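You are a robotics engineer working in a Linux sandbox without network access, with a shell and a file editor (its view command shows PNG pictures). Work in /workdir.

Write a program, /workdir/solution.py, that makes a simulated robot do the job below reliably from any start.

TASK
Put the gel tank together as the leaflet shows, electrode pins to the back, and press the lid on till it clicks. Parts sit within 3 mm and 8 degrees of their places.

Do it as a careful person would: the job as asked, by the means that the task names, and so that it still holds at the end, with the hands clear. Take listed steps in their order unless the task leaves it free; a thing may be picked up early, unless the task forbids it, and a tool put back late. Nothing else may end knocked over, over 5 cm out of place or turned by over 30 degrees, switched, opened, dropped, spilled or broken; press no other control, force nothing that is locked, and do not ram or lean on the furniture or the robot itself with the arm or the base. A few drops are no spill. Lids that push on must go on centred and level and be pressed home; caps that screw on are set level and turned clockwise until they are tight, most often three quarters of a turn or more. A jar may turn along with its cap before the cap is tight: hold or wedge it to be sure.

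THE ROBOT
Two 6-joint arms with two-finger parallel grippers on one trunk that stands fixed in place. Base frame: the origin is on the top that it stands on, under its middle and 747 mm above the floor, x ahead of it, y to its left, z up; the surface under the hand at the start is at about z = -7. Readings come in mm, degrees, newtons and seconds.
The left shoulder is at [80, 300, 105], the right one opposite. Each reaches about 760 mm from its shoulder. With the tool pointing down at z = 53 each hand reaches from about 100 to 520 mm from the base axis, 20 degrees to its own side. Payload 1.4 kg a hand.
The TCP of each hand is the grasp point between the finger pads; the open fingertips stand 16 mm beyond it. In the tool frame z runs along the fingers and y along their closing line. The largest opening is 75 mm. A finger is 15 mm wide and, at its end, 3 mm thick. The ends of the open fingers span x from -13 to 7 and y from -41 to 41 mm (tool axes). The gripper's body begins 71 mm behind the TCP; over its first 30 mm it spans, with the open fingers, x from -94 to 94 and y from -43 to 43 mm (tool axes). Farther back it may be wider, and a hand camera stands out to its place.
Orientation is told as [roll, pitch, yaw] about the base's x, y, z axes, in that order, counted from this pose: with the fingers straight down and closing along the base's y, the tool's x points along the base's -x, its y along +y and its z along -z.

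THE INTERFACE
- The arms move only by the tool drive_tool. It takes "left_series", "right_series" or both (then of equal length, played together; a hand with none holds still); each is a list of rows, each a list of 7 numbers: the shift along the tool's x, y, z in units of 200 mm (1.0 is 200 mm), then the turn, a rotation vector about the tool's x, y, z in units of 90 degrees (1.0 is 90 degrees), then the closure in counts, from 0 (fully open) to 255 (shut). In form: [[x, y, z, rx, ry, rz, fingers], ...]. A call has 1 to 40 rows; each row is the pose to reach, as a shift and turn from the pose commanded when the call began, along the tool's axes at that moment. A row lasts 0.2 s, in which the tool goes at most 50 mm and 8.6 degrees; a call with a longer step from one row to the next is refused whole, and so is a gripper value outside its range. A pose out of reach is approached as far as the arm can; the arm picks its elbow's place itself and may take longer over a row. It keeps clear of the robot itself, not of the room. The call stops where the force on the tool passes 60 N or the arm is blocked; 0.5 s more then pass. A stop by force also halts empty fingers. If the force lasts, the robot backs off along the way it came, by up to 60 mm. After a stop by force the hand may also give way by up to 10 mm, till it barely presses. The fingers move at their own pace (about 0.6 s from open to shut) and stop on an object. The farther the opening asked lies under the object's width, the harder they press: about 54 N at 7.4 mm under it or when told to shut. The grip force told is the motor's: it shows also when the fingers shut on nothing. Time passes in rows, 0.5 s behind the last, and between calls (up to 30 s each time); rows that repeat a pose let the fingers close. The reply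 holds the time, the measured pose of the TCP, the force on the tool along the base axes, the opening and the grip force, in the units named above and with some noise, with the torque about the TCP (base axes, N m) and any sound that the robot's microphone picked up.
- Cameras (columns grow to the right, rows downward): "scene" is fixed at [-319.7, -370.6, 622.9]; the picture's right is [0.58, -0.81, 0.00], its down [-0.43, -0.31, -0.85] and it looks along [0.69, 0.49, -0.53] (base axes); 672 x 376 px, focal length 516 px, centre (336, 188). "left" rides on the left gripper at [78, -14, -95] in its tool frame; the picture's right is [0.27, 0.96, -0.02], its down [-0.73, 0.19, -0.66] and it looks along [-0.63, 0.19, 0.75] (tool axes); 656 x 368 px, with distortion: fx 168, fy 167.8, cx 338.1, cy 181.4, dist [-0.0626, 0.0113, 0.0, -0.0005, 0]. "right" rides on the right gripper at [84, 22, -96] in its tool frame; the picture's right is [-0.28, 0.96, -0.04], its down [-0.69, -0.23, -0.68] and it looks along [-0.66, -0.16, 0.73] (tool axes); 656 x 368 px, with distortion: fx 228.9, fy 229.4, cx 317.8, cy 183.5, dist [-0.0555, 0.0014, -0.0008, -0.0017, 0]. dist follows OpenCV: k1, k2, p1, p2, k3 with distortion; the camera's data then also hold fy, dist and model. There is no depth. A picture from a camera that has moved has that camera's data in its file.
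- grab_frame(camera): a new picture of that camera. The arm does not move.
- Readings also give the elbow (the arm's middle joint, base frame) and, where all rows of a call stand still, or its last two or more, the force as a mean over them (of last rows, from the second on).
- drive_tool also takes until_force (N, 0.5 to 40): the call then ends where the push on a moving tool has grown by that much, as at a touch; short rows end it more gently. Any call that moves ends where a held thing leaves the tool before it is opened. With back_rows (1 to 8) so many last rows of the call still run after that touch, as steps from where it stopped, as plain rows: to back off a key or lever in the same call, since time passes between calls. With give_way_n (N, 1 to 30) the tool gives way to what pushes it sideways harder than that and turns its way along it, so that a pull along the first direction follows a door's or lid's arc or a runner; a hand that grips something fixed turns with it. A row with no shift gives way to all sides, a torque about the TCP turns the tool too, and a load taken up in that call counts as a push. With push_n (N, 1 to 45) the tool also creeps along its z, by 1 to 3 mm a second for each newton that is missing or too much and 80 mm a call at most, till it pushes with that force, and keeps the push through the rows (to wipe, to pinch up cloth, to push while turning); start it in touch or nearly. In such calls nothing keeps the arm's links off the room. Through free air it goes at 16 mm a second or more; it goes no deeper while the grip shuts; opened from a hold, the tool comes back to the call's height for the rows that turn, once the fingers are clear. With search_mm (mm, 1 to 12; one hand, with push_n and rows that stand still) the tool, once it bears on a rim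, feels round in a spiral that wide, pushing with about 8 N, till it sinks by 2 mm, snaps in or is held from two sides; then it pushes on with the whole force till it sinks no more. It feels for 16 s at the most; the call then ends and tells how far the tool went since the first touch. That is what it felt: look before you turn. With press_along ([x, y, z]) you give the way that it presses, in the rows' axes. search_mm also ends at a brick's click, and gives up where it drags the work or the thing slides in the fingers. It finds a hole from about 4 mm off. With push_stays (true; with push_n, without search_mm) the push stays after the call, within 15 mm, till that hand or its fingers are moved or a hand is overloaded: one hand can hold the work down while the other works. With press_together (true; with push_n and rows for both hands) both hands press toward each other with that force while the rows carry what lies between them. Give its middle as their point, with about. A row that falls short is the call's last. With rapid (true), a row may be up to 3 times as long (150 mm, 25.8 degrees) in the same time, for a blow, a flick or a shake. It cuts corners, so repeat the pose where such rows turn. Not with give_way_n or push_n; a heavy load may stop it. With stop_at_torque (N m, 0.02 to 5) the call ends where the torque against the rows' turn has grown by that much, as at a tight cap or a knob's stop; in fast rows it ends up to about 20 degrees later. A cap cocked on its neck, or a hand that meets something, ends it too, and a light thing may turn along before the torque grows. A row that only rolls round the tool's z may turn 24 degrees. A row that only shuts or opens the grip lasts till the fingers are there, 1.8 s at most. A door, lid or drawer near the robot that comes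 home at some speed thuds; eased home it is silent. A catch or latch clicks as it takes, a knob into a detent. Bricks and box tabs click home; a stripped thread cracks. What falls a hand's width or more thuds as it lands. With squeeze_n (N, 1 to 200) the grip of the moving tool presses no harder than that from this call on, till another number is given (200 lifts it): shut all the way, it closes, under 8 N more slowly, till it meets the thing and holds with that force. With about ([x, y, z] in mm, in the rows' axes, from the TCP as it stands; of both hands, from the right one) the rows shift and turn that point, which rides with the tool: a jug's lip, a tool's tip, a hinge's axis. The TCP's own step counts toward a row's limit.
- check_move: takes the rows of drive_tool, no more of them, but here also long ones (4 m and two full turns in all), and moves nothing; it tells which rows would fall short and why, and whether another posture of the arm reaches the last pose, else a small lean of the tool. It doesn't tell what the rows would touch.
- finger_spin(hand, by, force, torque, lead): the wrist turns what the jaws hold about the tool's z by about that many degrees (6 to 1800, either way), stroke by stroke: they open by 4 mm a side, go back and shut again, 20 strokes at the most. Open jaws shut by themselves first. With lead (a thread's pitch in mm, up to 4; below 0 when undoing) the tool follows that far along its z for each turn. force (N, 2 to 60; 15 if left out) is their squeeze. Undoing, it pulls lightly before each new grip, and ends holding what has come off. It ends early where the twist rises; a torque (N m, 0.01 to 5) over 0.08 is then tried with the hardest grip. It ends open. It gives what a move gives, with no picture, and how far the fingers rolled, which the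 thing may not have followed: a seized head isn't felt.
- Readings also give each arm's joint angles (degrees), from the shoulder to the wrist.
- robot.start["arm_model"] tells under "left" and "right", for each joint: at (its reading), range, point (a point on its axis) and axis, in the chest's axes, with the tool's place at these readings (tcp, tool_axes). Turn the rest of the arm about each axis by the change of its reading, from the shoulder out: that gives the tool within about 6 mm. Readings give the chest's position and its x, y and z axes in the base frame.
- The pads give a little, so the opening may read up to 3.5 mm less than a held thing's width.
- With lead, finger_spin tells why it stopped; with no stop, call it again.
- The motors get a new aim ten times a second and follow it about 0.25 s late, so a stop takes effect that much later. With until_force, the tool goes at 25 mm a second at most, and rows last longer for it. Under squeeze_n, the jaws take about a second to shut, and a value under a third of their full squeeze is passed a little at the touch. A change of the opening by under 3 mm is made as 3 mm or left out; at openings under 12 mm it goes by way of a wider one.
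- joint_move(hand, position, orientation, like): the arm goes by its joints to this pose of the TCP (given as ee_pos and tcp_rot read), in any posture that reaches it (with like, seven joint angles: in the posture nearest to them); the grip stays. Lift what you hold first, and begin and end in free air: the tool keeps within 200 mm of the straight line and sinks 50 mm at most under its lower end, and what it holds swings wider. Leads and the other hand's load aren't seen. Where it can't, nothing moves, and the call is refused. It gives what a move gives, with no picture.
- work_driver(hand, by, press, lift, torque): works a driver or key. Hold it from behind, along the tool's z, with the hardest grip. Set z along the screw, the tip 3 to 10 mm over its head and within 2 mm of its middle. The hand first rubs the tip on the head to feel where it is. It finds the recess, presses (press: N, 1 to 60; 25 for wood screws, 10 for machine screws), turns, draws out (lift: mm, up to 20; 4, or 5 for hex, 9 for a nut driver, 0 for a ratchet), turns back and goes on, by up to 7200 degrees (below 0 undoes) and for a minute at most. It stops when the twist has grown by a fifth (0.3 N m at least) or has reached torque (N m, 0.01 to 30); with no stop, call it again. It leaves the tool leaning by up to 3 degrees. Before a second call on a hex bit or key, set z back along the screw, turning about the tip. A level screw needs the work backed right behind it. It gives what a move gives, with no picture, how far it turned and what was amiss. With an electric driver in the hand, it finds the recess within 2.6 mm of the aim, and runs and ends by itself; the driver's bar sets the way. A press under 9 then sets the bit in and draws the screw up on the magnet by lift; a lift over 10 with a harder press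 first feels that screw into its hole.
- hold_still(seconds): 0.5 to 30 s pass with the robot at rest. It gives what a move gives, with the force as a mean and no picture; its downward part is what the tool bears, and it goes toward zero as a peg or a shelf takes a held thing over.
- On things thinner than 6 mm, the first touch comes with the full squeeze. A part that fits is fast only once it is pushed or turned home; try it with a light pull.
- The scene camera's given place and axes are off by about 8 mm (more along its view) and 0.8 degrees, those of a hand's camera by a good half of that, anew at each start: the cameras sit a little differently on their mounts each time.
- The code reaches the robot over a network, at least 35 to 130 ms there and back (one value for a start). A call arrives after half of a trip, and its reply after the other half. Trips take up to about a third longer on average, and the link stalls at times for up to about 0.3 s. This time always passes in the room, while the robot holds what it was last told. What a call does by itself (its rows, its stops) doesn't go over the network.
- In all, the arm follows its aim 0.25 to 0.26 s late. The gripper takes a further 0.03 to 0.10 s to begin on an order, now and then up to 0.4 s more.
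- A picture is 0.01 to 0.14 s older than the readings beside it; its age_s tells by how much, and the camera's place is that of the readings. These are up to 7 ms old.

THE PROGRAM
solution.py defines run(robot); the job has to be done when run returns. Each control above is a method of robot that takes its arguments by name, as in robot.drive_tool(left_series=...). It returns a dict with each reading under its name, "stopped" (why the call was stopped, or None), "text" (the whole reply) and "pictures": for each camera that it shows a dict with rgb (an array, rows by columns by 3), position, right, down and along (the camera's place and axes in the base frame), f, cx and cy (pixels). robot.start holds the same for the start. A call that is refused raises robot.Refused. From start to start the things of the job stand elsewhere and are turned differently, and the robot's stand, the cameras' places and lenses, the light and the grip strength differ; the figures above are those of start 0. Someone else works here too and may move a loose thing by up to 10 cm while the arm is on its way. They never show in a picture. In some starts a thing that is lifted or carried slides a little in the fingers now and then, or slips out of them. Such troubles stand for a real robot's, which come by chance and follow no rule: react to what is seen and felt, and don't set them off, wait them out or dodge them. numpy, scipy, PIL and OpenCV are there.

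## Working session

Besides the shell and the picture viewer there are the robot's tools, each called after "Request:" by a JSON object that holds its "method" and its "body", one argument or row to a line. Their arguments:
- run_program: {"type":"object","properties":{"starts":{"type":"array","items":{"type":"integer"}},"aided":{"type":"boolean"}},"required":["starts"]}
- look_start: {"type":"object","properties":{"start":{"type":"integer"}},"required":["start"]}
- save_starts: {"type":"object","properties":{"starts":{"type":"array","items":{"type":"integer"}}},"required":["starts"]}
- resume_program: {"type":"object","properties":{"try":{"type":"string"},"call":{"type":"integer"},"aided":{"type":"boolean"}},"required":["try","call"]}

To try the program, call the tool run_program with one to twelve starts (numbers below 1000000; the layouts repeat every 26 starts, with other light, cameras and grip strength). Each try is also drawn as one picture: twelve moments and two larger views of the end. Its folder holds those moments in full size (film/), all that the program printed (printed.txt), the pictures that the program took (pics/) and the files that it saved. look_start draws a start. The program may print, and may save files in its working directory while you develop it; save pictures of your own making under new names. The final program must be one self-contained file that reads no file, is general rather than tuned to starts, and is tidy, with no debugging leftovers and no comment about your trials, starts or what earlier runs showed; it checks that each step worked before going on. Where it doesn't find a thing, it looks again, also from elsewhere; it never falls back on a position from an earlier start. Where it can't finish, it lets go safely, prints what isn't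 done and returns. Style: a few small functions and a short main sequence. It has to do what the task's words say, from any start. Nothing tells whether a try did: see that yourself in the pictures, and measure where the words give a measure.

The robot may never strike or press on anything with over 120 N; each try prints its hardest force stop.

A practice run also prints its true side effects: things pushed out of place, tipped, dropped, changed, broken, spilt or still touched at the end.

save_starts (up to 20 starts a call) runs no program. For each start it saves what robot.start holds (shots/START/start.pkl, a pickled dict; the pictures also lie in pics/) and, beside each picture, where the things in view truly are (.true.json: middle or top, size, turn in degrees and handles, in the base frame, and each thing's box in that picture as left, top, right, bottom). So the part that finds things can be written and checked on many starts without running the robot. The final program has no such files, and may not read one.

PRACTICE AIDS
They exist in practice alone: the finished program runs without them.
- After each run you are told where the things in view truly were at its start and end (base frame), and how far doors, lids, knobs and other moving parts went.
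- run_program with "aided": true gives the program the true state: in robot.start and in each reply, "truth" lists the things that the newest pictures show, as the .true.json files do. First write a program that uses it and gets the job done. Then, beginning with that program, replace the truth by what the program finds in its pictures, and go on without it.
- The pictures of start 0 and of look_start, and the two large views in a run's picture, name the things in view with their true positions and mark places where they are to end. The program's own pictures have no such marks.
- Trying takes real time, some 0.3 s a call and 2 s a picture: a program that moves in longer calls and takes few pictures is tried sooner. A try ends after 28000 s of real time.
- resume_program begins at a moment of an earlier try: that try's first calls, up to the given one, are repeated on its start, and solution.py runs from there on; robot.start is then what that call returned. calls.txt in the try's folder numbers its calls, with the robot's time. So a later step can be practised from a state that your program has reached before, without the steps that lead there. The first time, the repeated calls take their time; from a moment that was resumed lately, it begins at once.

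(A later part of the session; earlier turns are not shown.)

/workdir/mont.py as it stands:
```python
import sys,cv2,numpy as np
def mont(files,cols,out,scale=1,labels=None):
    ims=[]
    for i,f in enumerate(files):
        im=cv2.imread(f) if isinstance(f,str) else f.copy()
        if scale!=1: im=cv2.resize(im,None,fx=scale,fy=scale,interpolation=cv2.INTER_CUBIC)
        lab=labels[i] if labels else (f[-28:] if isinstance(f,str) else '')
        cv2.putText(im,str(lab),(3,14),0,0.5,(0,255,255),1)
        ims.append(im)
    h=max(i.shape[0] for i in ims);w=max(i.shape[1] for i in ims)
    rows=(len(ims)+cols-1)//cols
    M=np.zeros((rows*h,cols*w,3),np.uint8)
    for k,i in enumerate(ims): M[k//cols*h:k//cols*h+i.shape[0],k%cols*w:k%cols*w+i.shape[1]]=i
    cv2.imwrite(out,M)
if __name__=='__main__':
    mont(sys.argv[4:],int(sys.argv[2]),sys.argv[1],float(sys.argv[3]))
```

Request:
{"method": "run_program", "body": {
  "starts": [14,8],
  "aided": true
}}

```text
start 14: the program ran to its end; ended at 214 s after 181 calls; force stops 0; side effects: none; picture: runs/004_start14/film.png
truly, at the start (base frame, mm): black electrode middle [272.0, 82.0, 44.0], turned 78.0 degrees; red electrode middle [415.0, -299.0, 44.0], turned 86.0 degrees; gel casting tray middle [418.0, 159.0, 19.0], turned 92.0 degrees; casting gate middle [272.0, -272.0, 27.0], turned 86.0 degrees; casting gate middle [270.0, -307.0, 27.0], turned 86.0 degrees; yellow gel comb middle [329.0, 115.0, 27.0], turned 86.0 degrees; green gel comb middle [331.0, 148.0, 27.0], turned 86.0 degrees; orange gel comb middle [334.0, 180.0, 27.0], turned 86.0 degrees; gel tank lid middle [364.0, -454.0, 22.0], turned 30.0 degrees; teal lab t-shirt middle [449.0, 365.0, 42.0], its own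 corners (two of the hem, then the upper outer ends) [[450.0, 271.0, 1.0], [431.0, 377.0, 0.0], [572.0, 276.0, 10.0], [385.0, 301.0, -1.0]], the middle of its top edge [488.0, 473.0, 2.0], 12% lying open; gel tank middle [343.0, -121.0, 40.0], turned -94.0 degrees; gel tank kit board middle [343.0, -121.0, 15.0], turned -94.0 degrees; gel tank leaflet middle [614.0, -133.0, 131.0], turned -92.0 degrees
truly, at the end (base frame, mm): black electrode middle [272.0, 82.0, 44.0], turned 78.0 degrees; red electrode middle [415.0, -299.0, 44.0], turned 86.0 degrees; gel casting tray middle [418.0, 159.0, 19.0], turned 92.0 degrees; casting gate middle [272.0, -272.0, 27.0], turned 86.0 degrees; casting gate middle [270.0, -307.0, 27.0], turned 86.0 degrees; yellow gel comb middle [329.0, 115.0, 27.0], turned 86.0 degrees; green gel comb middle [331.0, 148.0, 27.0], turned 86.0 degrees; orange gel comb middle [334.0, 180.0, 27.0], turned 86.0 degrees; gel tank lid middle [364.0, -454.0, 22.0], turned 30.0 degrees; teal lab t-shirt middle [449.0, 365.0, 42.0], its own corners (two of the hem, then the upper outer ends) [[450.0, 271.0, 1.0], [431.0, 377.0, 0.0], [572.0, 276.0, 10.0], [385.0, 301.0, -1.0]], the middle of its top edge [488.0, 473.0, 2.0], 12% lying open; gel tank middle [343.0, -121.0, 40.0], turned -94.0 degrees; gel tank kit board middle [343.0, -121.0, 15.0], turned -94.0 degrees; gel tank leaflet middle [614.0, -133.0, 131.0], turned -92.0 degrees
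1 [ 0. -4.  0.] [-0.2 -4.4  0.9] [0.3, 1.2, 0.2] [-1.8, -0.3, -0.7]
1 1 [ 0. -3.  0.] [-0.1 -4.2  0.9] [0.3, 1.2, 0.1] [-1.5, 0.4, 0.1]
1 1 [ 0. -2.  0.] [-0.3 -2.9  1. ] [0.3, 1.2, 0.2] [-1.0, -1.0, 0.0]
1 1 [ 0. -1.  0.] [-0.4 -2.6  0.9] [0.3, 1.3, 0.0] [-6.6, 0.2, -2.6]
1 1 [0. 0. 0.] [-0.2 -0.8  0.7] [0.3, 1.2, 0.2] [2.7, -0.2, 0.8]
2 1 [0. 0. 1.] [-0.6 -1.2  0.7] [0.3, 1.3, 0.1] [-1.0, 0.3, -1.0]
2 1 [0. 0. 2.] [-1.1 -1.   1.1] [0.3, 1.4, 0.1] [-1.8, -0.3, -1.5]
2 1 [0. 0. 3.] [-1.  -0.8  2.5] [0.3, 1.3, 0.1] [-1.8, -0.6, -0.9]
2 1 [0. 0. 4.] [-1.  -0.8  2.5] [0.3, 1.3, 0.1] [-2.0, -0.6, -2.0]
2 1 [0. 0. 5.] [-0.9 -1.   4.6] [0.3, 1.3, 0.1] [-3.7, -0.2, -1.7]
2 1 [0. 0. 6.] [-0.8 -0.9  5.2] [0.3, 1.2, 0.1] [-2.1, -0.4, -0.6]
2 1 [0. 0. 7.] [-0.2 -0.9  6.4] [0.3, 1.1, 0.1] [-2.9, -0.9, -1.5]
2 1 [0. 0. 8.] [-0.6 -0.6  8.2] [0.3, 1.1, 0.2] [2.5, -1.0, -0.2]
2 -1 [0. 0. 7.] [-0.1 -0.7  7.8] [0.3, 1.0, 0.2] [1.2, -1.3, 0.9]
2 -1 [0. 0. 6.] [-0.1 -1.3  7.5] [0.3, 1.1, 0.0] [-4.9, 0.2, -1.9]
2 -1 [0. 0. 5.] [ 0.3 -0.8  7. ] [0.3, 1.0, 0.1] [0.2, -0.2, -0.1]
2 -1 [0. 0. 4.] [ 0.3 -0.4  6.1] [0.3, 1.1, 0.1] [-1.1, -0.3, 1.1]
2 -1 [0. 0. 3.] [ 1.1 -0.1  5.2] [0.3, 0.9, 0.2] [6.1, -0.8, 3.1]
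2 -1 [0. 0. 2.] [ 0.4 -0.6  4.5] [0.3, 1.1, 0.1] [0.0, -0.5, 1.1]
2 -1 [0. 0. 1.] [-0.1 -0.3  2.4] [0.3, 1.3, 0.1] [6.1, 0.3, 2.2]
2 -1 [0. 0. 0.] [-0.7 -0.7  0.9] [0.3, 1.4, 0.1] [1.7, -0.9, 1.5]
2 -1 [ 0.  0. -1.] [-0.5 -1.2 -0.2] [0.3, 1.4, 0.0] [5.3, 0.4, 1.0]
2 -1 [ 0.  0. -2.] [-0.3 -0.8 -0.8] [0.3, 1.4, 0.1] [1.9, 0.2, 0.3]
2 -1 [ 0.  0. -3.] [-0.2 -0.6 -1.8] [0.3, 1.5, 0.1] [-1.2, -0.8, -0.9]
2 -1 [ 0.  0. -4.] [ 0.  -0.5 -3.5] [0.3, 1.4, 0.1] [1.4, 0.8, 1.3]
2 -1 [ 0.  0. -5.] [-0.1 -0.2 -4.9] [0.3, 1.4, 0.1] [2.7, 0.8, 1.1]
2 -1 [ 0.  0. -6.] [-0.4 -0.6 -6. ] [0.3, 1.5, 0.1] [1.9, -0.8, 1.8]
2 -1 [ 0.  0. -7.] [-0.8 -0.6 -7.2] [0.3, 1.6, 0.1] [1.2, 0.2, 0.6]
2 -1 [ 0.  0. -8.] [-0.7 -0.9 -8.5] [0.3, 1.6, 0.1] [3.6, 0.8, 1.4]
2 1 [ 0.  0. -7.] [-1.1 -0.9 -8.4] [0.3, 1.7, 0.1] [1.1, -0.3, -0.1]
2 1 [ 0.  0. -6.] [-1.1 -0.5 -8.5] [0.3, 1.7, 0.1] [0.0, -0.3, -0.6]
2 1 [ 0.  0. -5.] [-1.  -0.4 -7. ] [0.3, 1.7, 0.1] [-1.2, 0.2, -1.2]
2 1 [ 0.  0. -4.] [ 0.  -0.5 -5.7] [0.3, 1.5, 0.1] [-1.7, 0.5, -0.7]
2 1 [ 0.  0. -3.] [-0.5 -0.3 -5.2] [0.3, 1.5, 0.1] [-3.5, -0.3, -1.3]
2 1 [ 0.  0. -2.] [-0.1 -0.1 -3.7] [0.3, 1.4, 0.1] [-1.3, 0.1, -1.4]
2 1 [ 0.  0. -1.] [ 0.1 -1.1 -1.8] [0.3, 1.3, 0.0] [3.0, 0.3, 0.7]
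2 1 [0. 0. 0.] [ 0.2 -0.6 -0.5] [0.3, 1.3, 0.1] [-4.5, -0.6, -2.4]

start 8: the program ran to its end; ended at 197 s after 173 calls; force stops 0; side effects: none; picture: runs/004_start8/film.png
truly, at the start (base frame, mm): black electrode middle [416.0, -259.0, 43.0], turned 83.0 degrees; red electrode middle [292.0, 88.0, 43.0], turned 72.0 degrees; gel casting tray middle [538.0, 234.0, 20.0], turned -150.0 degrees; casting gate middle [279.0, -190.0, 23.0], turned 84.0 degrees; casting gate middle [279.0, -244.0, 27.0], turned 83.0 degrees; yellow gel comb middle [358.0, 192.0, 28.0], turned -97.0 degrees; green gel comb middle [354.0, 160.0, 28.0], turned -97.0 degrees; orange gel comb middle [361.0, 223.0, 28.0], turned 83.0 degrees; gel tank lid middle [327.0, -344.0, 23.0], turned 174.0 degrees; teal lab t-shirt middle [485.0, 413.0, 43.0], its own corners (two of the hem, then the upper outer ends) [[482.0, 319.0, 3.0], [467.0, 426.0, 1.0], [604.0, 318.0, 11.0], [418.0, 352.0, 1.0]], the middle of its top edge [529.0, 519.0, 4.0], 12% lying open; gel tank middle [357.0, -67.0, 40.0], turned -97.0 degrees; gel tank kit board middle [357.0, -67.0, 16.0], turned -97.0 degrees; gel tank leaflet middle [625.0, -102.0, 132.0], turned -98.0 degrees
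truly, at the end (base frame, mm): black electrode middle [416.0, -259.0, 43.0], turned 83.0 degrees; red electrode middle [292.0, 88.0, 43.0], turned 72.0 degrees; gel casting tray middle [538.0, 234.0, 20.0], turned -150.0 degrees; casting gate middle [279.0, -190.0, 23.0], turned 84.0 degrees; casting gate middle [279.0, -244.0, 27.0], turned 83.0 degrees; yellow gel comb middle [358.0, 192.0, 28.0], turned -97.0 degrees; green gel comb middle [354.0, 160.0, 28.0], turned -97.0 degrees; orange gel comb middle [361.0, 223.0, 28.0], turned 83.0 degrees; gel tank lid middle [327.0, -344.0, 23.0], turned 174.0 degrees; teal lab t-shirt middle [485.0, 413.0, 43.0], its own corners (two of the hem, then the upper outer ends) [[482.0, 319.0, 3.0], [467.0, 426.0, 1.0], [604.0, 318.0, 11.0], [418.0, 352.0, 1.0]], the middle of its top edge [529.0, 519.0, 4.0], 12% lying open; gel tank middle [357.0, -67.0, 40.0], turned -97.0 degrees; gel tank kit board middle [357.0, -67.0, 16.0], turned -97.0 degrees; gel tank leaflet middle [625.0, -102.0, 132.0], turned -98.0 degrees
 0.] [-0.6 -5.2  0.4] [0.2, 1.4, 0.1] [0.2, -0.4, 0.1]
1 1 [ 0. -3.  0.] [-0.4 -4.1  0.2] [0.2, 1.4, 0.1] [0.6, -0.9, -0.4]
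1 1 [ 0. -2.  0.] [-0.2 -2.9  0.2] [0.2, 1.3, 0.1] [1.3, 0.3, 0.5]
1 1 [ 0. -1.  0.] [-0.7 -1.4  0.3] [0.2, 1.4, 0.1] [1.0, 0.1, 0.7]
1 1 [0. 0. 0.] [-0.7 -0.9  0.2] [0.2, 1.4, 0.1] [-1.6, -0.8, -0.8]
2 1 [0. 0. 1.] [-0.8 -1.   0.7] [0.2, 1.4, 0.1] [-1.1, 0.0, -1.0]
2 1 [0. 0. 2.] [-0.3 -1.1  2.1] [0.2, 1.4, 0.1] [-2.7, -0.6, -1.4]
2 1 [0. 0. 3.] [ 0.1 -1.   4.1] [0.2, 1.2, 0.1] [-1.9, -0.5, -1.6]
2 1 [0. 0. 4.] [ 0.2 -1.   4.1] [0.2, 1.2, 0.1] [-1.5, -0.2, -0.9]
2 1 [0. 0. 5.] [ 0.4 -1.4  5.1] [0.2, 1.2, 0.1] [-2.6, -0.2, -0.9]
2 1 [0. 0. 6.] [ 0.  -0.9  6.1] [0.2, 1.3, 0.1] [-1.8, -0.2, -1.8]
2 1 [0. 0. 7.] [-0.1 -1.3  7.1] [0.2, 1.3, 0.1] [-2.3, 0.1, -1.9]
2 1 [0. 0. 8.] [-0.1 -0.8  8.1] [0.2, 1.2, 0.1] [-2.7, -0.8, -0.6]
2 -1 [0. 0. 7.] [ 0.1 -0.4  8.1] [0.2, 1.2, 0.1] [0.6, -0.8, 0.4]
2 -1 [0. 0. 6.] [ 0.1 -0.4  8.1] [0.2, 1.2, 0.1] [0.8, -0.2, 0.0]
2 -1 [0. 0. 5.] [-0.8 -0.2  5.9] [0.2, 1.5, 0.1] [-4.9, -0.3, -2.2]
2 -1 [0. 0. 4.] [-0.2 -0.2  4.3] [0.2, 1.4, 0.1] [0.3, 0.1, 0.6]
2 -1 [0. 0. 3.] [-0.4 -0.6  3.5] [0.2, 1.4, 0.1] [1.1, -0.4, 0.9]
2 -1 [0. 0. 2.] [-0.9 -0.7  2. ] [0.2, 1.5, 0.1] [1.9, -0.3, 1.2]
2 -1 [0. 0. 1.] [-0.8 -0.7  1.2] [0.2, 1.6, 0.0] [1.6, 0.6, 1.8]
2 -1 [ 0.  0. -0.] [-2.  -0.6 -0.8] [0.2, 1.8, 0.1] [2.7, -0.4, 0.6]
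2 -1 [ 0.  0. -1.] [-1.7 -0.9 -2.3] [0.2, 1.8, 0.0] [-3.7, 0.9, -0.8]
2 -1 [ 0.  0. -2.] [-1.7 -1.2 -2.8] [0.2, 1.7, 0.0] [-1.7, 1.1, -1.2]
2 -1 [ 0.  0. -3.] [-1.2 -0.3 -2.9] [0.2, 1.6, 0.1] [1.4, 0.4, 0.6]
2 -1 [ 0.  0. -4.] [-1.4 -0.7 -4.4] [0.2, 1.7, 0.1] [7.9, 0.1, 2.8]
2 -1 [ 0.  0. -5.] [-1.4 -0.5 -6.3] [0.2, 1.7, 0.1] [2.0, -1.1, 1.5]
2 -1 [ 0.  0. -6.] [-1.5 -0.5 -6.2] [0.2, 1.7, 0.1] [2.0, -0.1, 0.3]
2 -1 [ 0.  0. -7.] [-1.9 -0.3 -8. ] [0.2, 1.9, 0.1] [-4.7, -0.6, -3.2]
2 -1 [ 0.  0. -8.] [-1.7 -0.4 -7.9] [0.2, 1.8, 0.1] [0.9, -0.4, -0.4]
2 1 [ 0.  0. -7.] [-1.7 -0.4 -8. ] [0.2, 1.8, 0.1] [-0.3, -0.3, -1.1]
2 1 [ 0.  0. -6.] [-0.5 -0.7 -6.6] [0.2, 1.5, 0.0] [-1.1, 0.6, -0.4]
2 1 [ 0.  0. -5.] [-0.5 -0.3 -6.5] [0.2, 1.5, 0.1] [-1.8, -0.2, -1.6]
2 1 [ 0.  0. -4.] [-0.8 -0.8 -5.4] [0.2, 1.6, 0.0] [-5.6, -0.6, -4.0]
2 1 [ 0.  0. -3.] [-0.2 -0.3 -3.8] [0.2, 1.4, 0.1] [-5.4, 0.1, -3.4]
2 1 [ 0.  0. -2.] [ 0.6 -0.1 -1.7] [0.2, 1.3, 0.1] [-1.6, 0.0, -1.0]
2 1 [ 0.  0. -1.] [-0.2 -0.2 -1.7] [0.2, 1.4, 0.1] [-1.2, -0.1, -0.9]
2 1 [ 0.  0. -0.] [ 0.1 -0.9  0.2] [0.2, 1.2, 0.0] [4.4, -0.5, 1.1]
```

```bash
cd /workdir; ls runs/004_start14 runs/004_start14/pics | head -20; head -100 runs/004_start14/printed.txt | cut -c1-150; head -5 runs/004_start14/calls.txt | cut -c1-200
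```

```text
runs/004_start14:
calls.txt
film
film.png
log.pkl
pics
printed.txt
solution.py

runs/004_start14/pics:
000_left.json
000_left.png
000_right.json
000_right.png
000_scene.json
000_scene.png
002_left.json
002_left.png
005_left.json
005_left.png
skip tank 0 0 90
skip tank -45 0 80
skip tank -90 0 84
skip tank -130 0 100
skip tank 35 0 89
skip tank -40 0 98
0 left tank -20 20 [-1.3  1.3 -1.3] [-0.1  0.3 -0.1] [-1.5, 3.4, -3.2] 1.9 1.2
skip slot 0 0 79
skip slot -80 0 83
skip leaf 0 20 36
skip leaf 0 30 36
skip leaf 0 30 67
skip leaf 0 20 42
1 left combs 0 0 [ 1.4 -0.3  3.6] [ 0.  -0.2  0.2] [-0.3, -1.7, 1.2] 1.8 0.8
2 left combs -45 0 [0.5 1.1 1.7] [-0.1 -0.2  0.5] [0.7, -0.4, 0.7] 2.0 0.6
3 left combs -90 0 [0.3 0.5 0.3] [ 0.  -0.2  0.2] [0.9, -1.0, 0.3] 2.0 0.9
4 left combs 45 0 [-0.8 -1.1  1.5] [ 0.1 -0.2 -0.3] [0.3, 0.2, 0.9] 3.5 0.8
5 left combs 80 0 [-0.2 -0.3  2.5] [-0.1 -0.4 -0.2] [0.0, 0.0, -0.1] 2.0 0.8
6 left tray 0 0 [1.3 0.  0.6] [0.2 0.  0.4] [-5.8, 1.4, -2.1] 2.8 0.8
7 left tray -45 0 [-0.7  1.5 -2.7] [0.4 0.4 0.6] [3.0, -1.1, 0.6] 2.1 0.7
8 left tray -90 0 [-0.5  0.8  0.2] [ 0.1 -0.2  0.4] [2.3, -0.4, 0.0] 2.1 0.8
9 left tray 45 0 [-0.9  0.7  0. ] [ 0.1  0.3 -0.4] [2.5, -1.1, 0.8] 3.4 0.8
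10 left elec 0 0 [-0.7  1.3  0.3] [0.1 0.4 0.4] [2.2, -0.6, 1.2] 1.9 0.7
11 left elec -45 0 [-0.3  0.   2.2] [-0.3 -0.1  0.7] [-0.9, -0.7, 1.4] 1.7 0.8
12 left elec -90 0 [-0.7  0.5 -1.3] [0.3 0.2 0.4] [5.1, -5.4, 2.4] 1.8 0.6
13 left elec 45 0 [-1.1  0.4 -1.4] [ 0.4  0.5 -0.5] [1.0, -2.2, 1.4] 3.2 0.8
14 right tank 0 0 [-0.5 -1.  -1.3] [0.2 0.2 0.2] [2.4, 1.5, 1.2] 1.4 0.7
15 right tank 45 0 [ 0.2 -0.1  0.1] [ 0.1  0.2 -0.3] [2.3, 0.9, 0.8] 1.7 0.8
16 right tank 90 0 [-0.3 -1.1  0.1] [-0.1  0.3 -0.7] [2.5, 0.8, 0.3] 1.7 0.7
17 right tank 130 0 [ 0.  -0.8  0.5] [ 0.   0.1 -0.3] [1.9, 0.8, 1.4] 1.7 1.1
18 right tank -35 0 [-1.7  0.2  0. ] [0.  0.2 0.3] [1.9, 1.0, 1.1] 3.7 0.9
skip tank 40 0 1
19 right tank 20 20 [ 1.5 -0.   0.4] [-0.1  0.1 -0.7] [1.4, 0.9, 0.3] 2.0 0.7
20 right slot 0 0 [1.8 0.7 3.7] [-0.1 -0.5  0.3] [0.3, 0.4, 0.8] 1.5 0.9
21 right slot 80 0 [ 1.6 -0.6  0.7] [ 0.   0.  -0.3] [1.2, 0.2, 0.8] 2.4 0.6
22 right leaf 0 20 [-1.4  1.4  1.3] [0.2 0.1 0.8] [-2.7, -0.3, -1.6] 2.3 0.9
23 right leaf 0 30 [-0.4  1.6  2.7] [ 0.2 -0.1  0.2] [-4.1, -0.3, -1.7] 1.3 0.7
24 right leaf 0 30 [-1.6 -0.4  3.2] [ 0.2 -0.2  0.2] [-2.4, -1.1, -2.7] 1.2 0.6
25 right leaf 0 20 [0.7 0.  1.8] [ 0.  -0.3  0. ] [1.2, 0.9, 1.0] 1.3 0.8
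26 right gates 0 0 [ 0.6 -0.1  2.6] [-0.2 -0.6 -0.3] [0.7, -0.5, 0.7] 1.8 0.6
27 right gates 45 0 [-1.8  0.5  1.6] [ 0.2 -0.1 -0.4] [0.4, 0.6, 0.4] 2.1 0.9
28 right gates 90 0 [ 1.  -0.1  2.7] [ 0.2 -0.5 -0.3] [0.4, -0.4, 0.8] 2.0 0.6
29 right gates -45 0 [0.1 0.4 1.7] [ 0.  -0.3  0.2] [-1.0, -0.3, 1.7] 3.8 0.9
30 right gates -80 0 [ 1.2 -1.1  1.9] [-0.1 -0.4  0.5] [-0.1, 0.7, 0.9] 2.0 0.7
31 right lid 0 0 [1.1 0.8 1.8] [-0.3 -0.3 -0.3] [0.9, -0.1, 1.1] 2.7 0.9
32 right lid 45 0 [ 0.6 -0.8  1.1] [-0.  -0.1 -0.5] [0.6, -0.4, 1.2] 1.8 0.7
33 right lid 90 0 [0.6 0.2 2.2] [-0.1 -0.4 -0.4] [1.4, -1.5, 1.0] 1.8 0.7
34 right lid -45 0 [-0.5  0.9 -0.9] [0.1 0.1 0.2] [0.7, -0.5, 0.2] 3.3 0.8
35 right lid -90 0 [ 0.3  0.4 -0.1] [0.2 0.2 0.3] [1.7, -1.5, 0.4] 1.9 0.7
36 right elec 0 0 [-0.2  0.3  2.3] [-0.  -0.4 -0.3] [-1.0, -0.2, -0.3] 2.7 0.7
37 right elec 45 0 [ 0.2 -0.5 -1.5] [ 0.   0.1 -0.5] [2.6, -0.8, 1.2] 1.8 0.6
38 right elec 90 0 [-1.3  0.  -1.8] [-0.1  0.3 -0.5] [1.8, 0.1, 0.6] 1.7 0.6
39 right elec -45 0 [-0.4  0.9 -0.9] [0.1 0.6 0.4] [3.3, 0.3, 1.4] 3.3 0.7
40 right elec -90 0 [-0.   1.4 -0.6] [-0.   0.4  0.4] [2.7, 0.0, 1.6] 1.7 0.6
clock: 139.1
left_ee_pos: [386.8, 223.0, 126.8]
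left_tcp_rot: [0.0, 0.4, 0.1]
left_wrist_force: [-3.3, 0.5, -1.7]
left_mean force: [-2.95, 0.3, -1.32]
left_ft_torque: [-0.01, -0.05, 0.06]
left_opening: 74.9
left_grasp_force: 0.1
left_joint angles: [11.7, 24.4, 0.0, 74.6, 81.5, 89.9, 11.8]
left_elbow: [185.9, 273.9, 346.0]
right_ee_pos: [397.9, -296.3, 122.7]
right_tcp_rot: [0.3, 1.2, -0.3]
right_wrist_force: [0.3, -0.3, -0.4]
right_mean force: [1.4, -0.22, 0.9]
right_ft_torque: [0.0, 0.01, -0.04]
right_opening: 74.9
right_grasp_force: 0.1
right_joint angles: [0.4, 25.8, 0.0, 73.5, 81.8, 89.7, 0.7]
right_elbow: [195.0, -299.0, 343.1]
right joints allow a turn about the tool's z of: [120.0, -120.0]
chest position: [0.1, -0.2, 105.0]
chest axes: [[1.0, 0.0, 0.0], [0.0, 1.0, 0.0], [0.0, 0.0, 1.0]]
taken
0 1 [1. 0. 0.] [ 0.5 -0.2  1.5] [0.3, 1.1, -0.3] [-0.4, -0.4, 1.0]
0 1 [2. 0. 0.] [ 0.3 -0.6  0.9] [0.3, 1.3, -0.2] [-2.1, -0.3, -2.1]
0 1 [3. 0. 0.] [ 1.5 -0.3  0.4] [0.3, 1.3, -0.2] [-2.3, -0.3, -1.7]
0 1 [4. 0. 0.] [ 3.7 -0.2  0.9] [0.3, 1.1, -0.2] [-3.1, -0.5, -1.1]
0 1 [5. 0. 0.] [ 5.  -0.4  0.3] [0.3, 1.1, -0.2] [-4.6, 0.2, -1.9]
0 1 [6. 0. 0.] [ 4.9 -0.3  0.4] [0.3, 1.1, -0.2] [-2.3, -0.1, -0.1]
0 1 [7. 0. 0.] [ 5.8 -0.4  0. ] [0.3, 1.1, -0.2] [-2.2, -0.4, -1.5]
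0 1 [8. 0. 0.] [ 7.4 -0.4  0.5] [0.3, 1.2, -0.2] [-7.2, 0.5, -3.4]
0 -1 [7. 0. 0.] [ 7.6 -0.1  0.8] [0.3, 1.1, -0.2] [-0.1, -0.3, 0.4]
0 -1 [6. 0. 0.] [ 6.1 -0.3 -0.9] [0.3, 1.5, -0.2] [-4.9, -0.5, -2.6]
0 -1 [5. 0. 0.] [ 5.8 -0.3 -1. ] [0.3, 1.5, -0.2] [2.9, -0.4, 1.3]
0 -1 [4. 0. 0.] [ 4.3  0.3 -1.4] [0.3, 1.6, -0.1] [2.4, -0.4, -0.1]
0 -1 [3. 0. 0.] [ 3.7  0.  -1.4] [0.3, 1.6, -0.1] [7.7, -0.3, 2.3]
0 -1 [2. 0. 0.] [ 1.6 -0.1 -1.3] [0.3, 1.7, -0.1] [2.3, -0.9, 1.5]
0 -1 [1. 0. 0.] [ 0.7  0.1 -1.3] [0.3, 1.7, -0.1] [2.7, -0.4, 2.1]
0 -1 [0. 0. 0.] [-0.7 -0.1 -1.6] [0.3, 1.7, -0.1] [3.6, -0.5, 1.5]
0 -1 [-1.  0.  0.] [-1.4  0.2 -0.6] [0.3, 1.6, -0.1] [4.2, -0.6, 2.6]
0 -1 [-2.  0.  0.] [-1.7  0.1 -1.1] [0.3, 1.6, -0.1] [2.3, -1.2, 0.5]
0 -1 [-3.  0.  0.] [-3.  -0.2 -1.1] [0.3, 1.7, -0.1] [2.6, 0.1, 0.7]
0 -1 [-4.  0.  0.] [-4.6 -0.5 -1.3] [0.3, 1.6, -0.1] [2.9, 0.9, 0.8]
0 -1 [-5.  0.  0.] [-4.3  0.3 -1.2] [0.3, 1.6, 0.0] [7.2, 0.1, 2.2]
0 -1 [-6.  0.  0.] [-5.7 -0.5 -1. ] [0.3, 1.6, -0.1] [3.2, -0.2, 0.3]
0 -1 [-7.  0.  0.] [-7.2  0.2 -1. ] [0.3, 1.6, 0.0] [7.5, -1.7, 2.3]
1 2.8 s drive_tool
2 2.9 s grab_frame
3 5.5 s drive_tool
4 5.5 s grab_frame
5 8.5 s drive_tool
```

```bash
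cd /workdir; cat > ld.py <<'E'
import pickle,cv2,numpy as np
from mont import mont
def load(run):
    st,LOG=pickle.load(open(f'/workdir/runs/{run}/log.pkl','rb'))
    P=[l for l in LOG if l['kind']=='pic']
    for l in P: l['pic']=l['r']['pictures'][l['cam']]; l['bgr']=l['pic']['rgb'][:,:,::-1].copy()
    return st,P,LOG
E
python3 - <<'E'
from ld import *
st,P,L=load('004_start8')
print([(i,p['h'][0],p['tag']) for i,p in enumerate(P)])
print(P[0]['r'].keys(),L[0]['npic'], L[0]['r'].keys())
I=[i for i,p in enumerate(P) if p['tag']=='leaf' and p['h']=='right']
mont([P[i]['bgr'][::-1,::-1].copy() for i in I],2,'v/a.png',1.5,I)
I=[i for i,p in enumerate(P) if p['tag'] in('tank','slot') and p['h']=='right']
mont([P[i]['bgr'] for i in I],3,'v/b.png',1,I)
E
```

```text
[(0, 'l', 'tank'), (1, 'l', 'combs'), (2, 'l', 'combs'), (3, 'l', 'combs'), (4, 'l', 'combs'), (5, 'l', 'combs'), (6, 'l', 'elec'), (7, 'l', 'elec'), (8, 'l', 'elec'), (9, 'l', 'elec'), (10, 'r', 'tank'), (11, 'r', 'tank'), (12, 'r', 'tank'), (13, 'r', 'tank'), (14, 'r', 'tank'), (15, 'r', 'tank'), (16, 'r', 'slot'), (17, 'r', 'slot'), (18, 'r', 'leaf'), (19, 'r', 'leaf'), (20, 'r', 'leaf'), (21, 'r', 'leaf'), (22, 'r', 'gates'), (23, 'r', 'gates'), (24, 'r', 'gates'), (25, 'r', 'gates'), (26, 'r', 'gates'), (27, 'r', 'lid'), (28, 'r', 'lid'), (29, 'r', 'lid'), (30, 'r', 'lid'), (31, 'r', 'lid'), (32, 'r', 'elec'), (33, 'r', 'elec'), (34, 'r', 'elec'), (35, 'r', 'elec'), (36, 'r', 'elec'), (37, 'r', '')]
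dict_keys(['stopped', 'text', 'taken', 'truth', 'pictures']) [] dict_keys(['stopped', 'text', 'clock', 'left_ee_pos', 'left_tcp_rot', 'left_wrist_force', 'left_mean force', 'left_ft_torque', 'left_opening', 'left_grasp_force', 'left_joint angles', 'left_elbow', 'right_ee_pos', 'right_tcp_rot', 'right_wrist_force', 'right_mean force', 'right_ft_torque', 'right_opening', 'right_grasp_force', 'right_joint angles', 'right_elbow', "left joints allow a turn about the tool's z of", 'chest position', 'chest axes', 'truth'])
```

View /workdir/v/a.png

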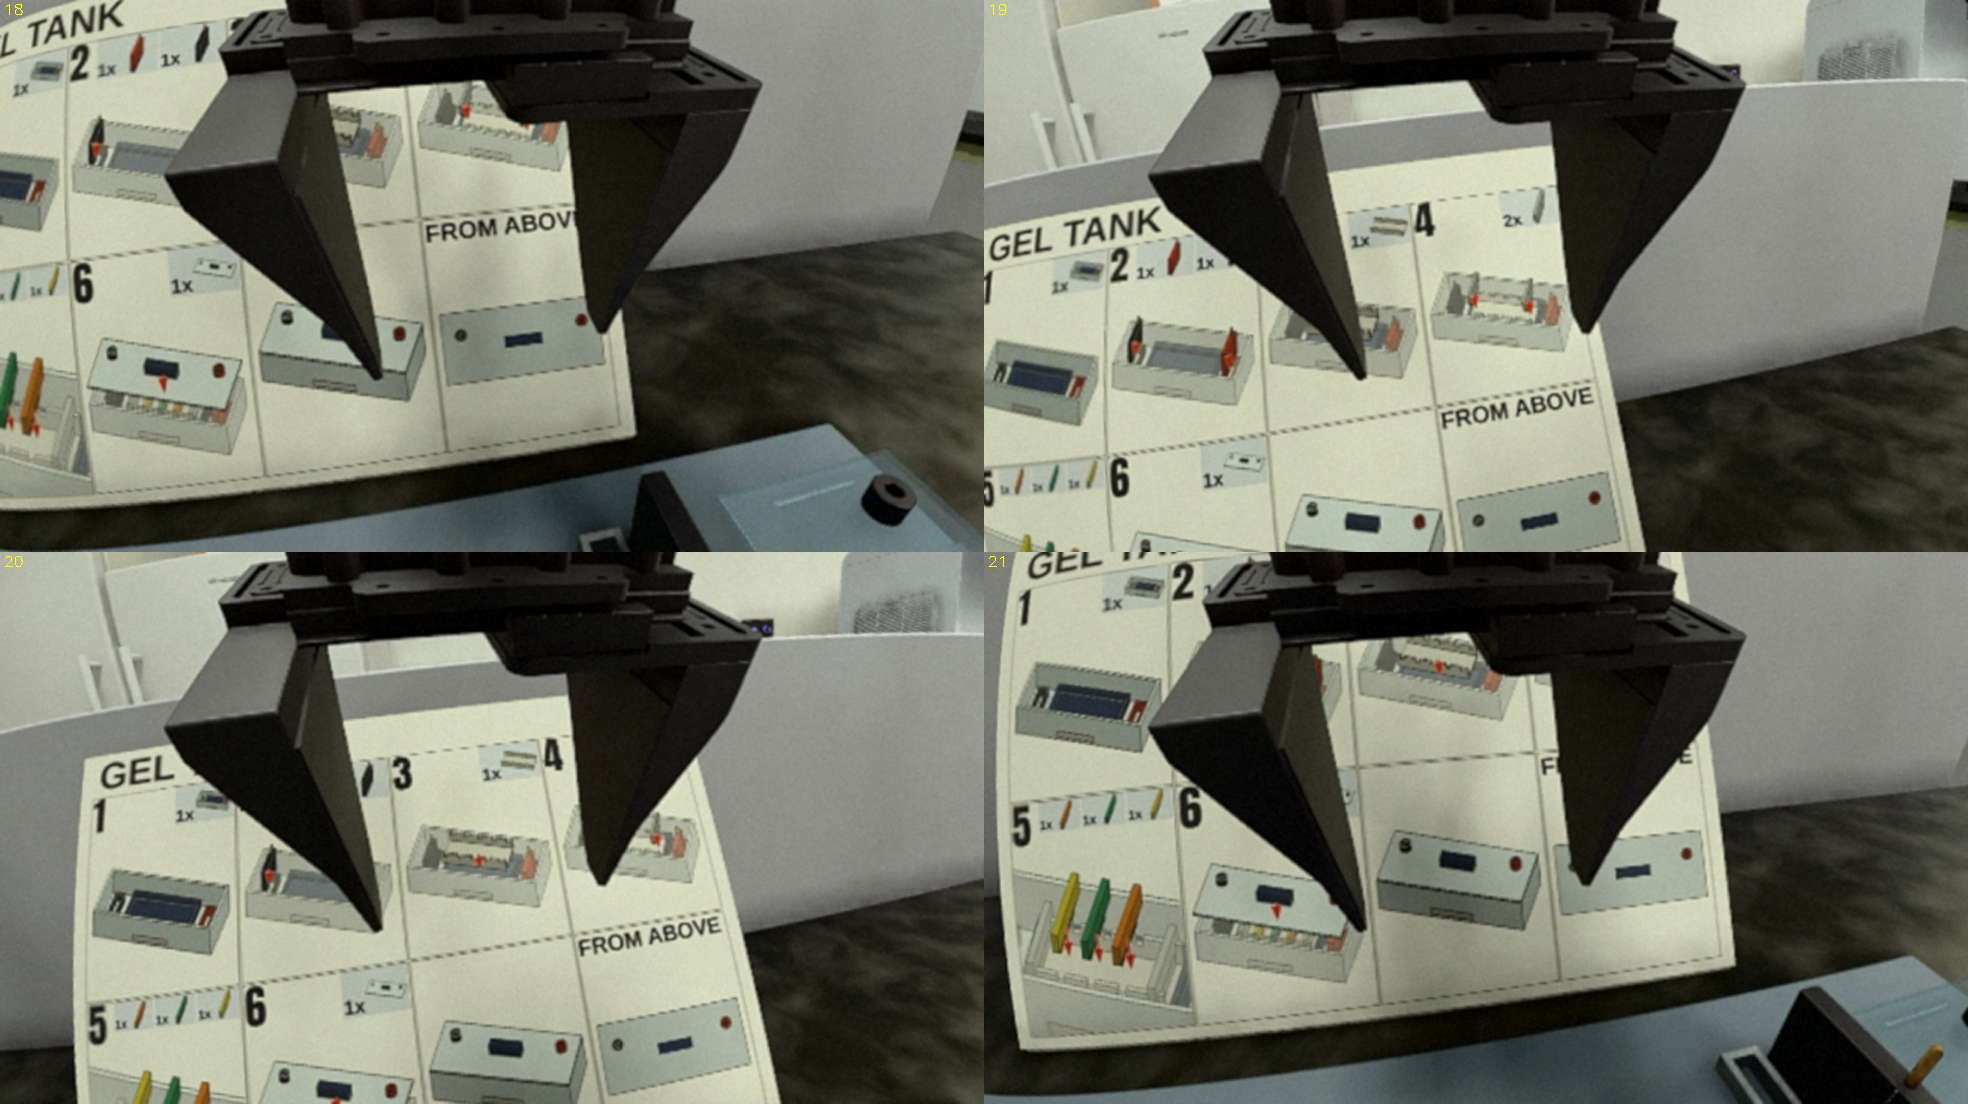

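View /workdir/v/b.png

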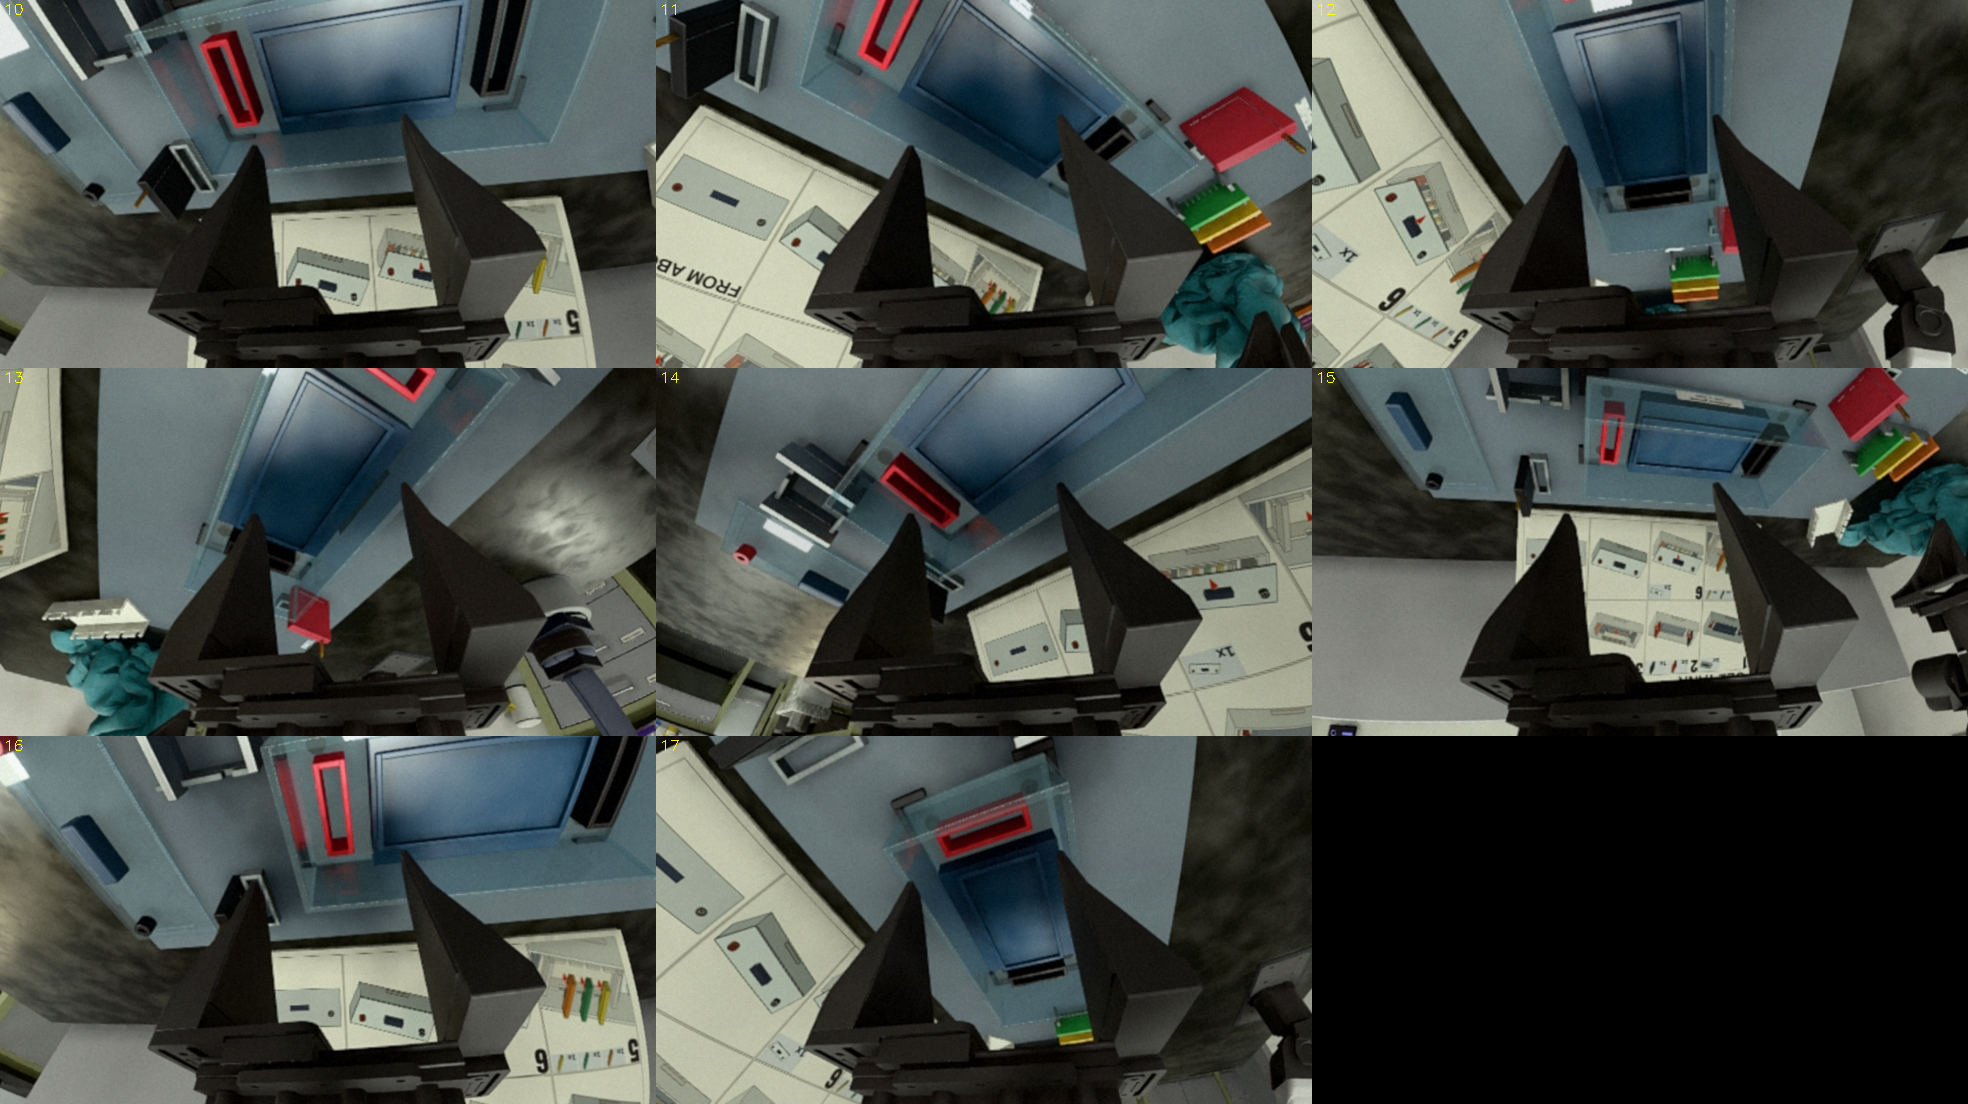

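```bash
cd /workdir; python3 - <<'E'
from ld import *
st,P,L=load('004_start14')
I=[1,2,3,5,6,7,8,9,11]
mont([P[i]['bgr'][0:230,130:460][::-1,::-1].copy() for i in I],3,'v/a.png',2,I)
st,P,L=load('004_start8')
I=[22,23,24,25,26,32,33,34,35]
mont([P[i]['bgr'][0:230,170:500][::-1,::-1].copy() for i in I],3,'v/b.png',2,I)
E
```

```text
(no output)
```

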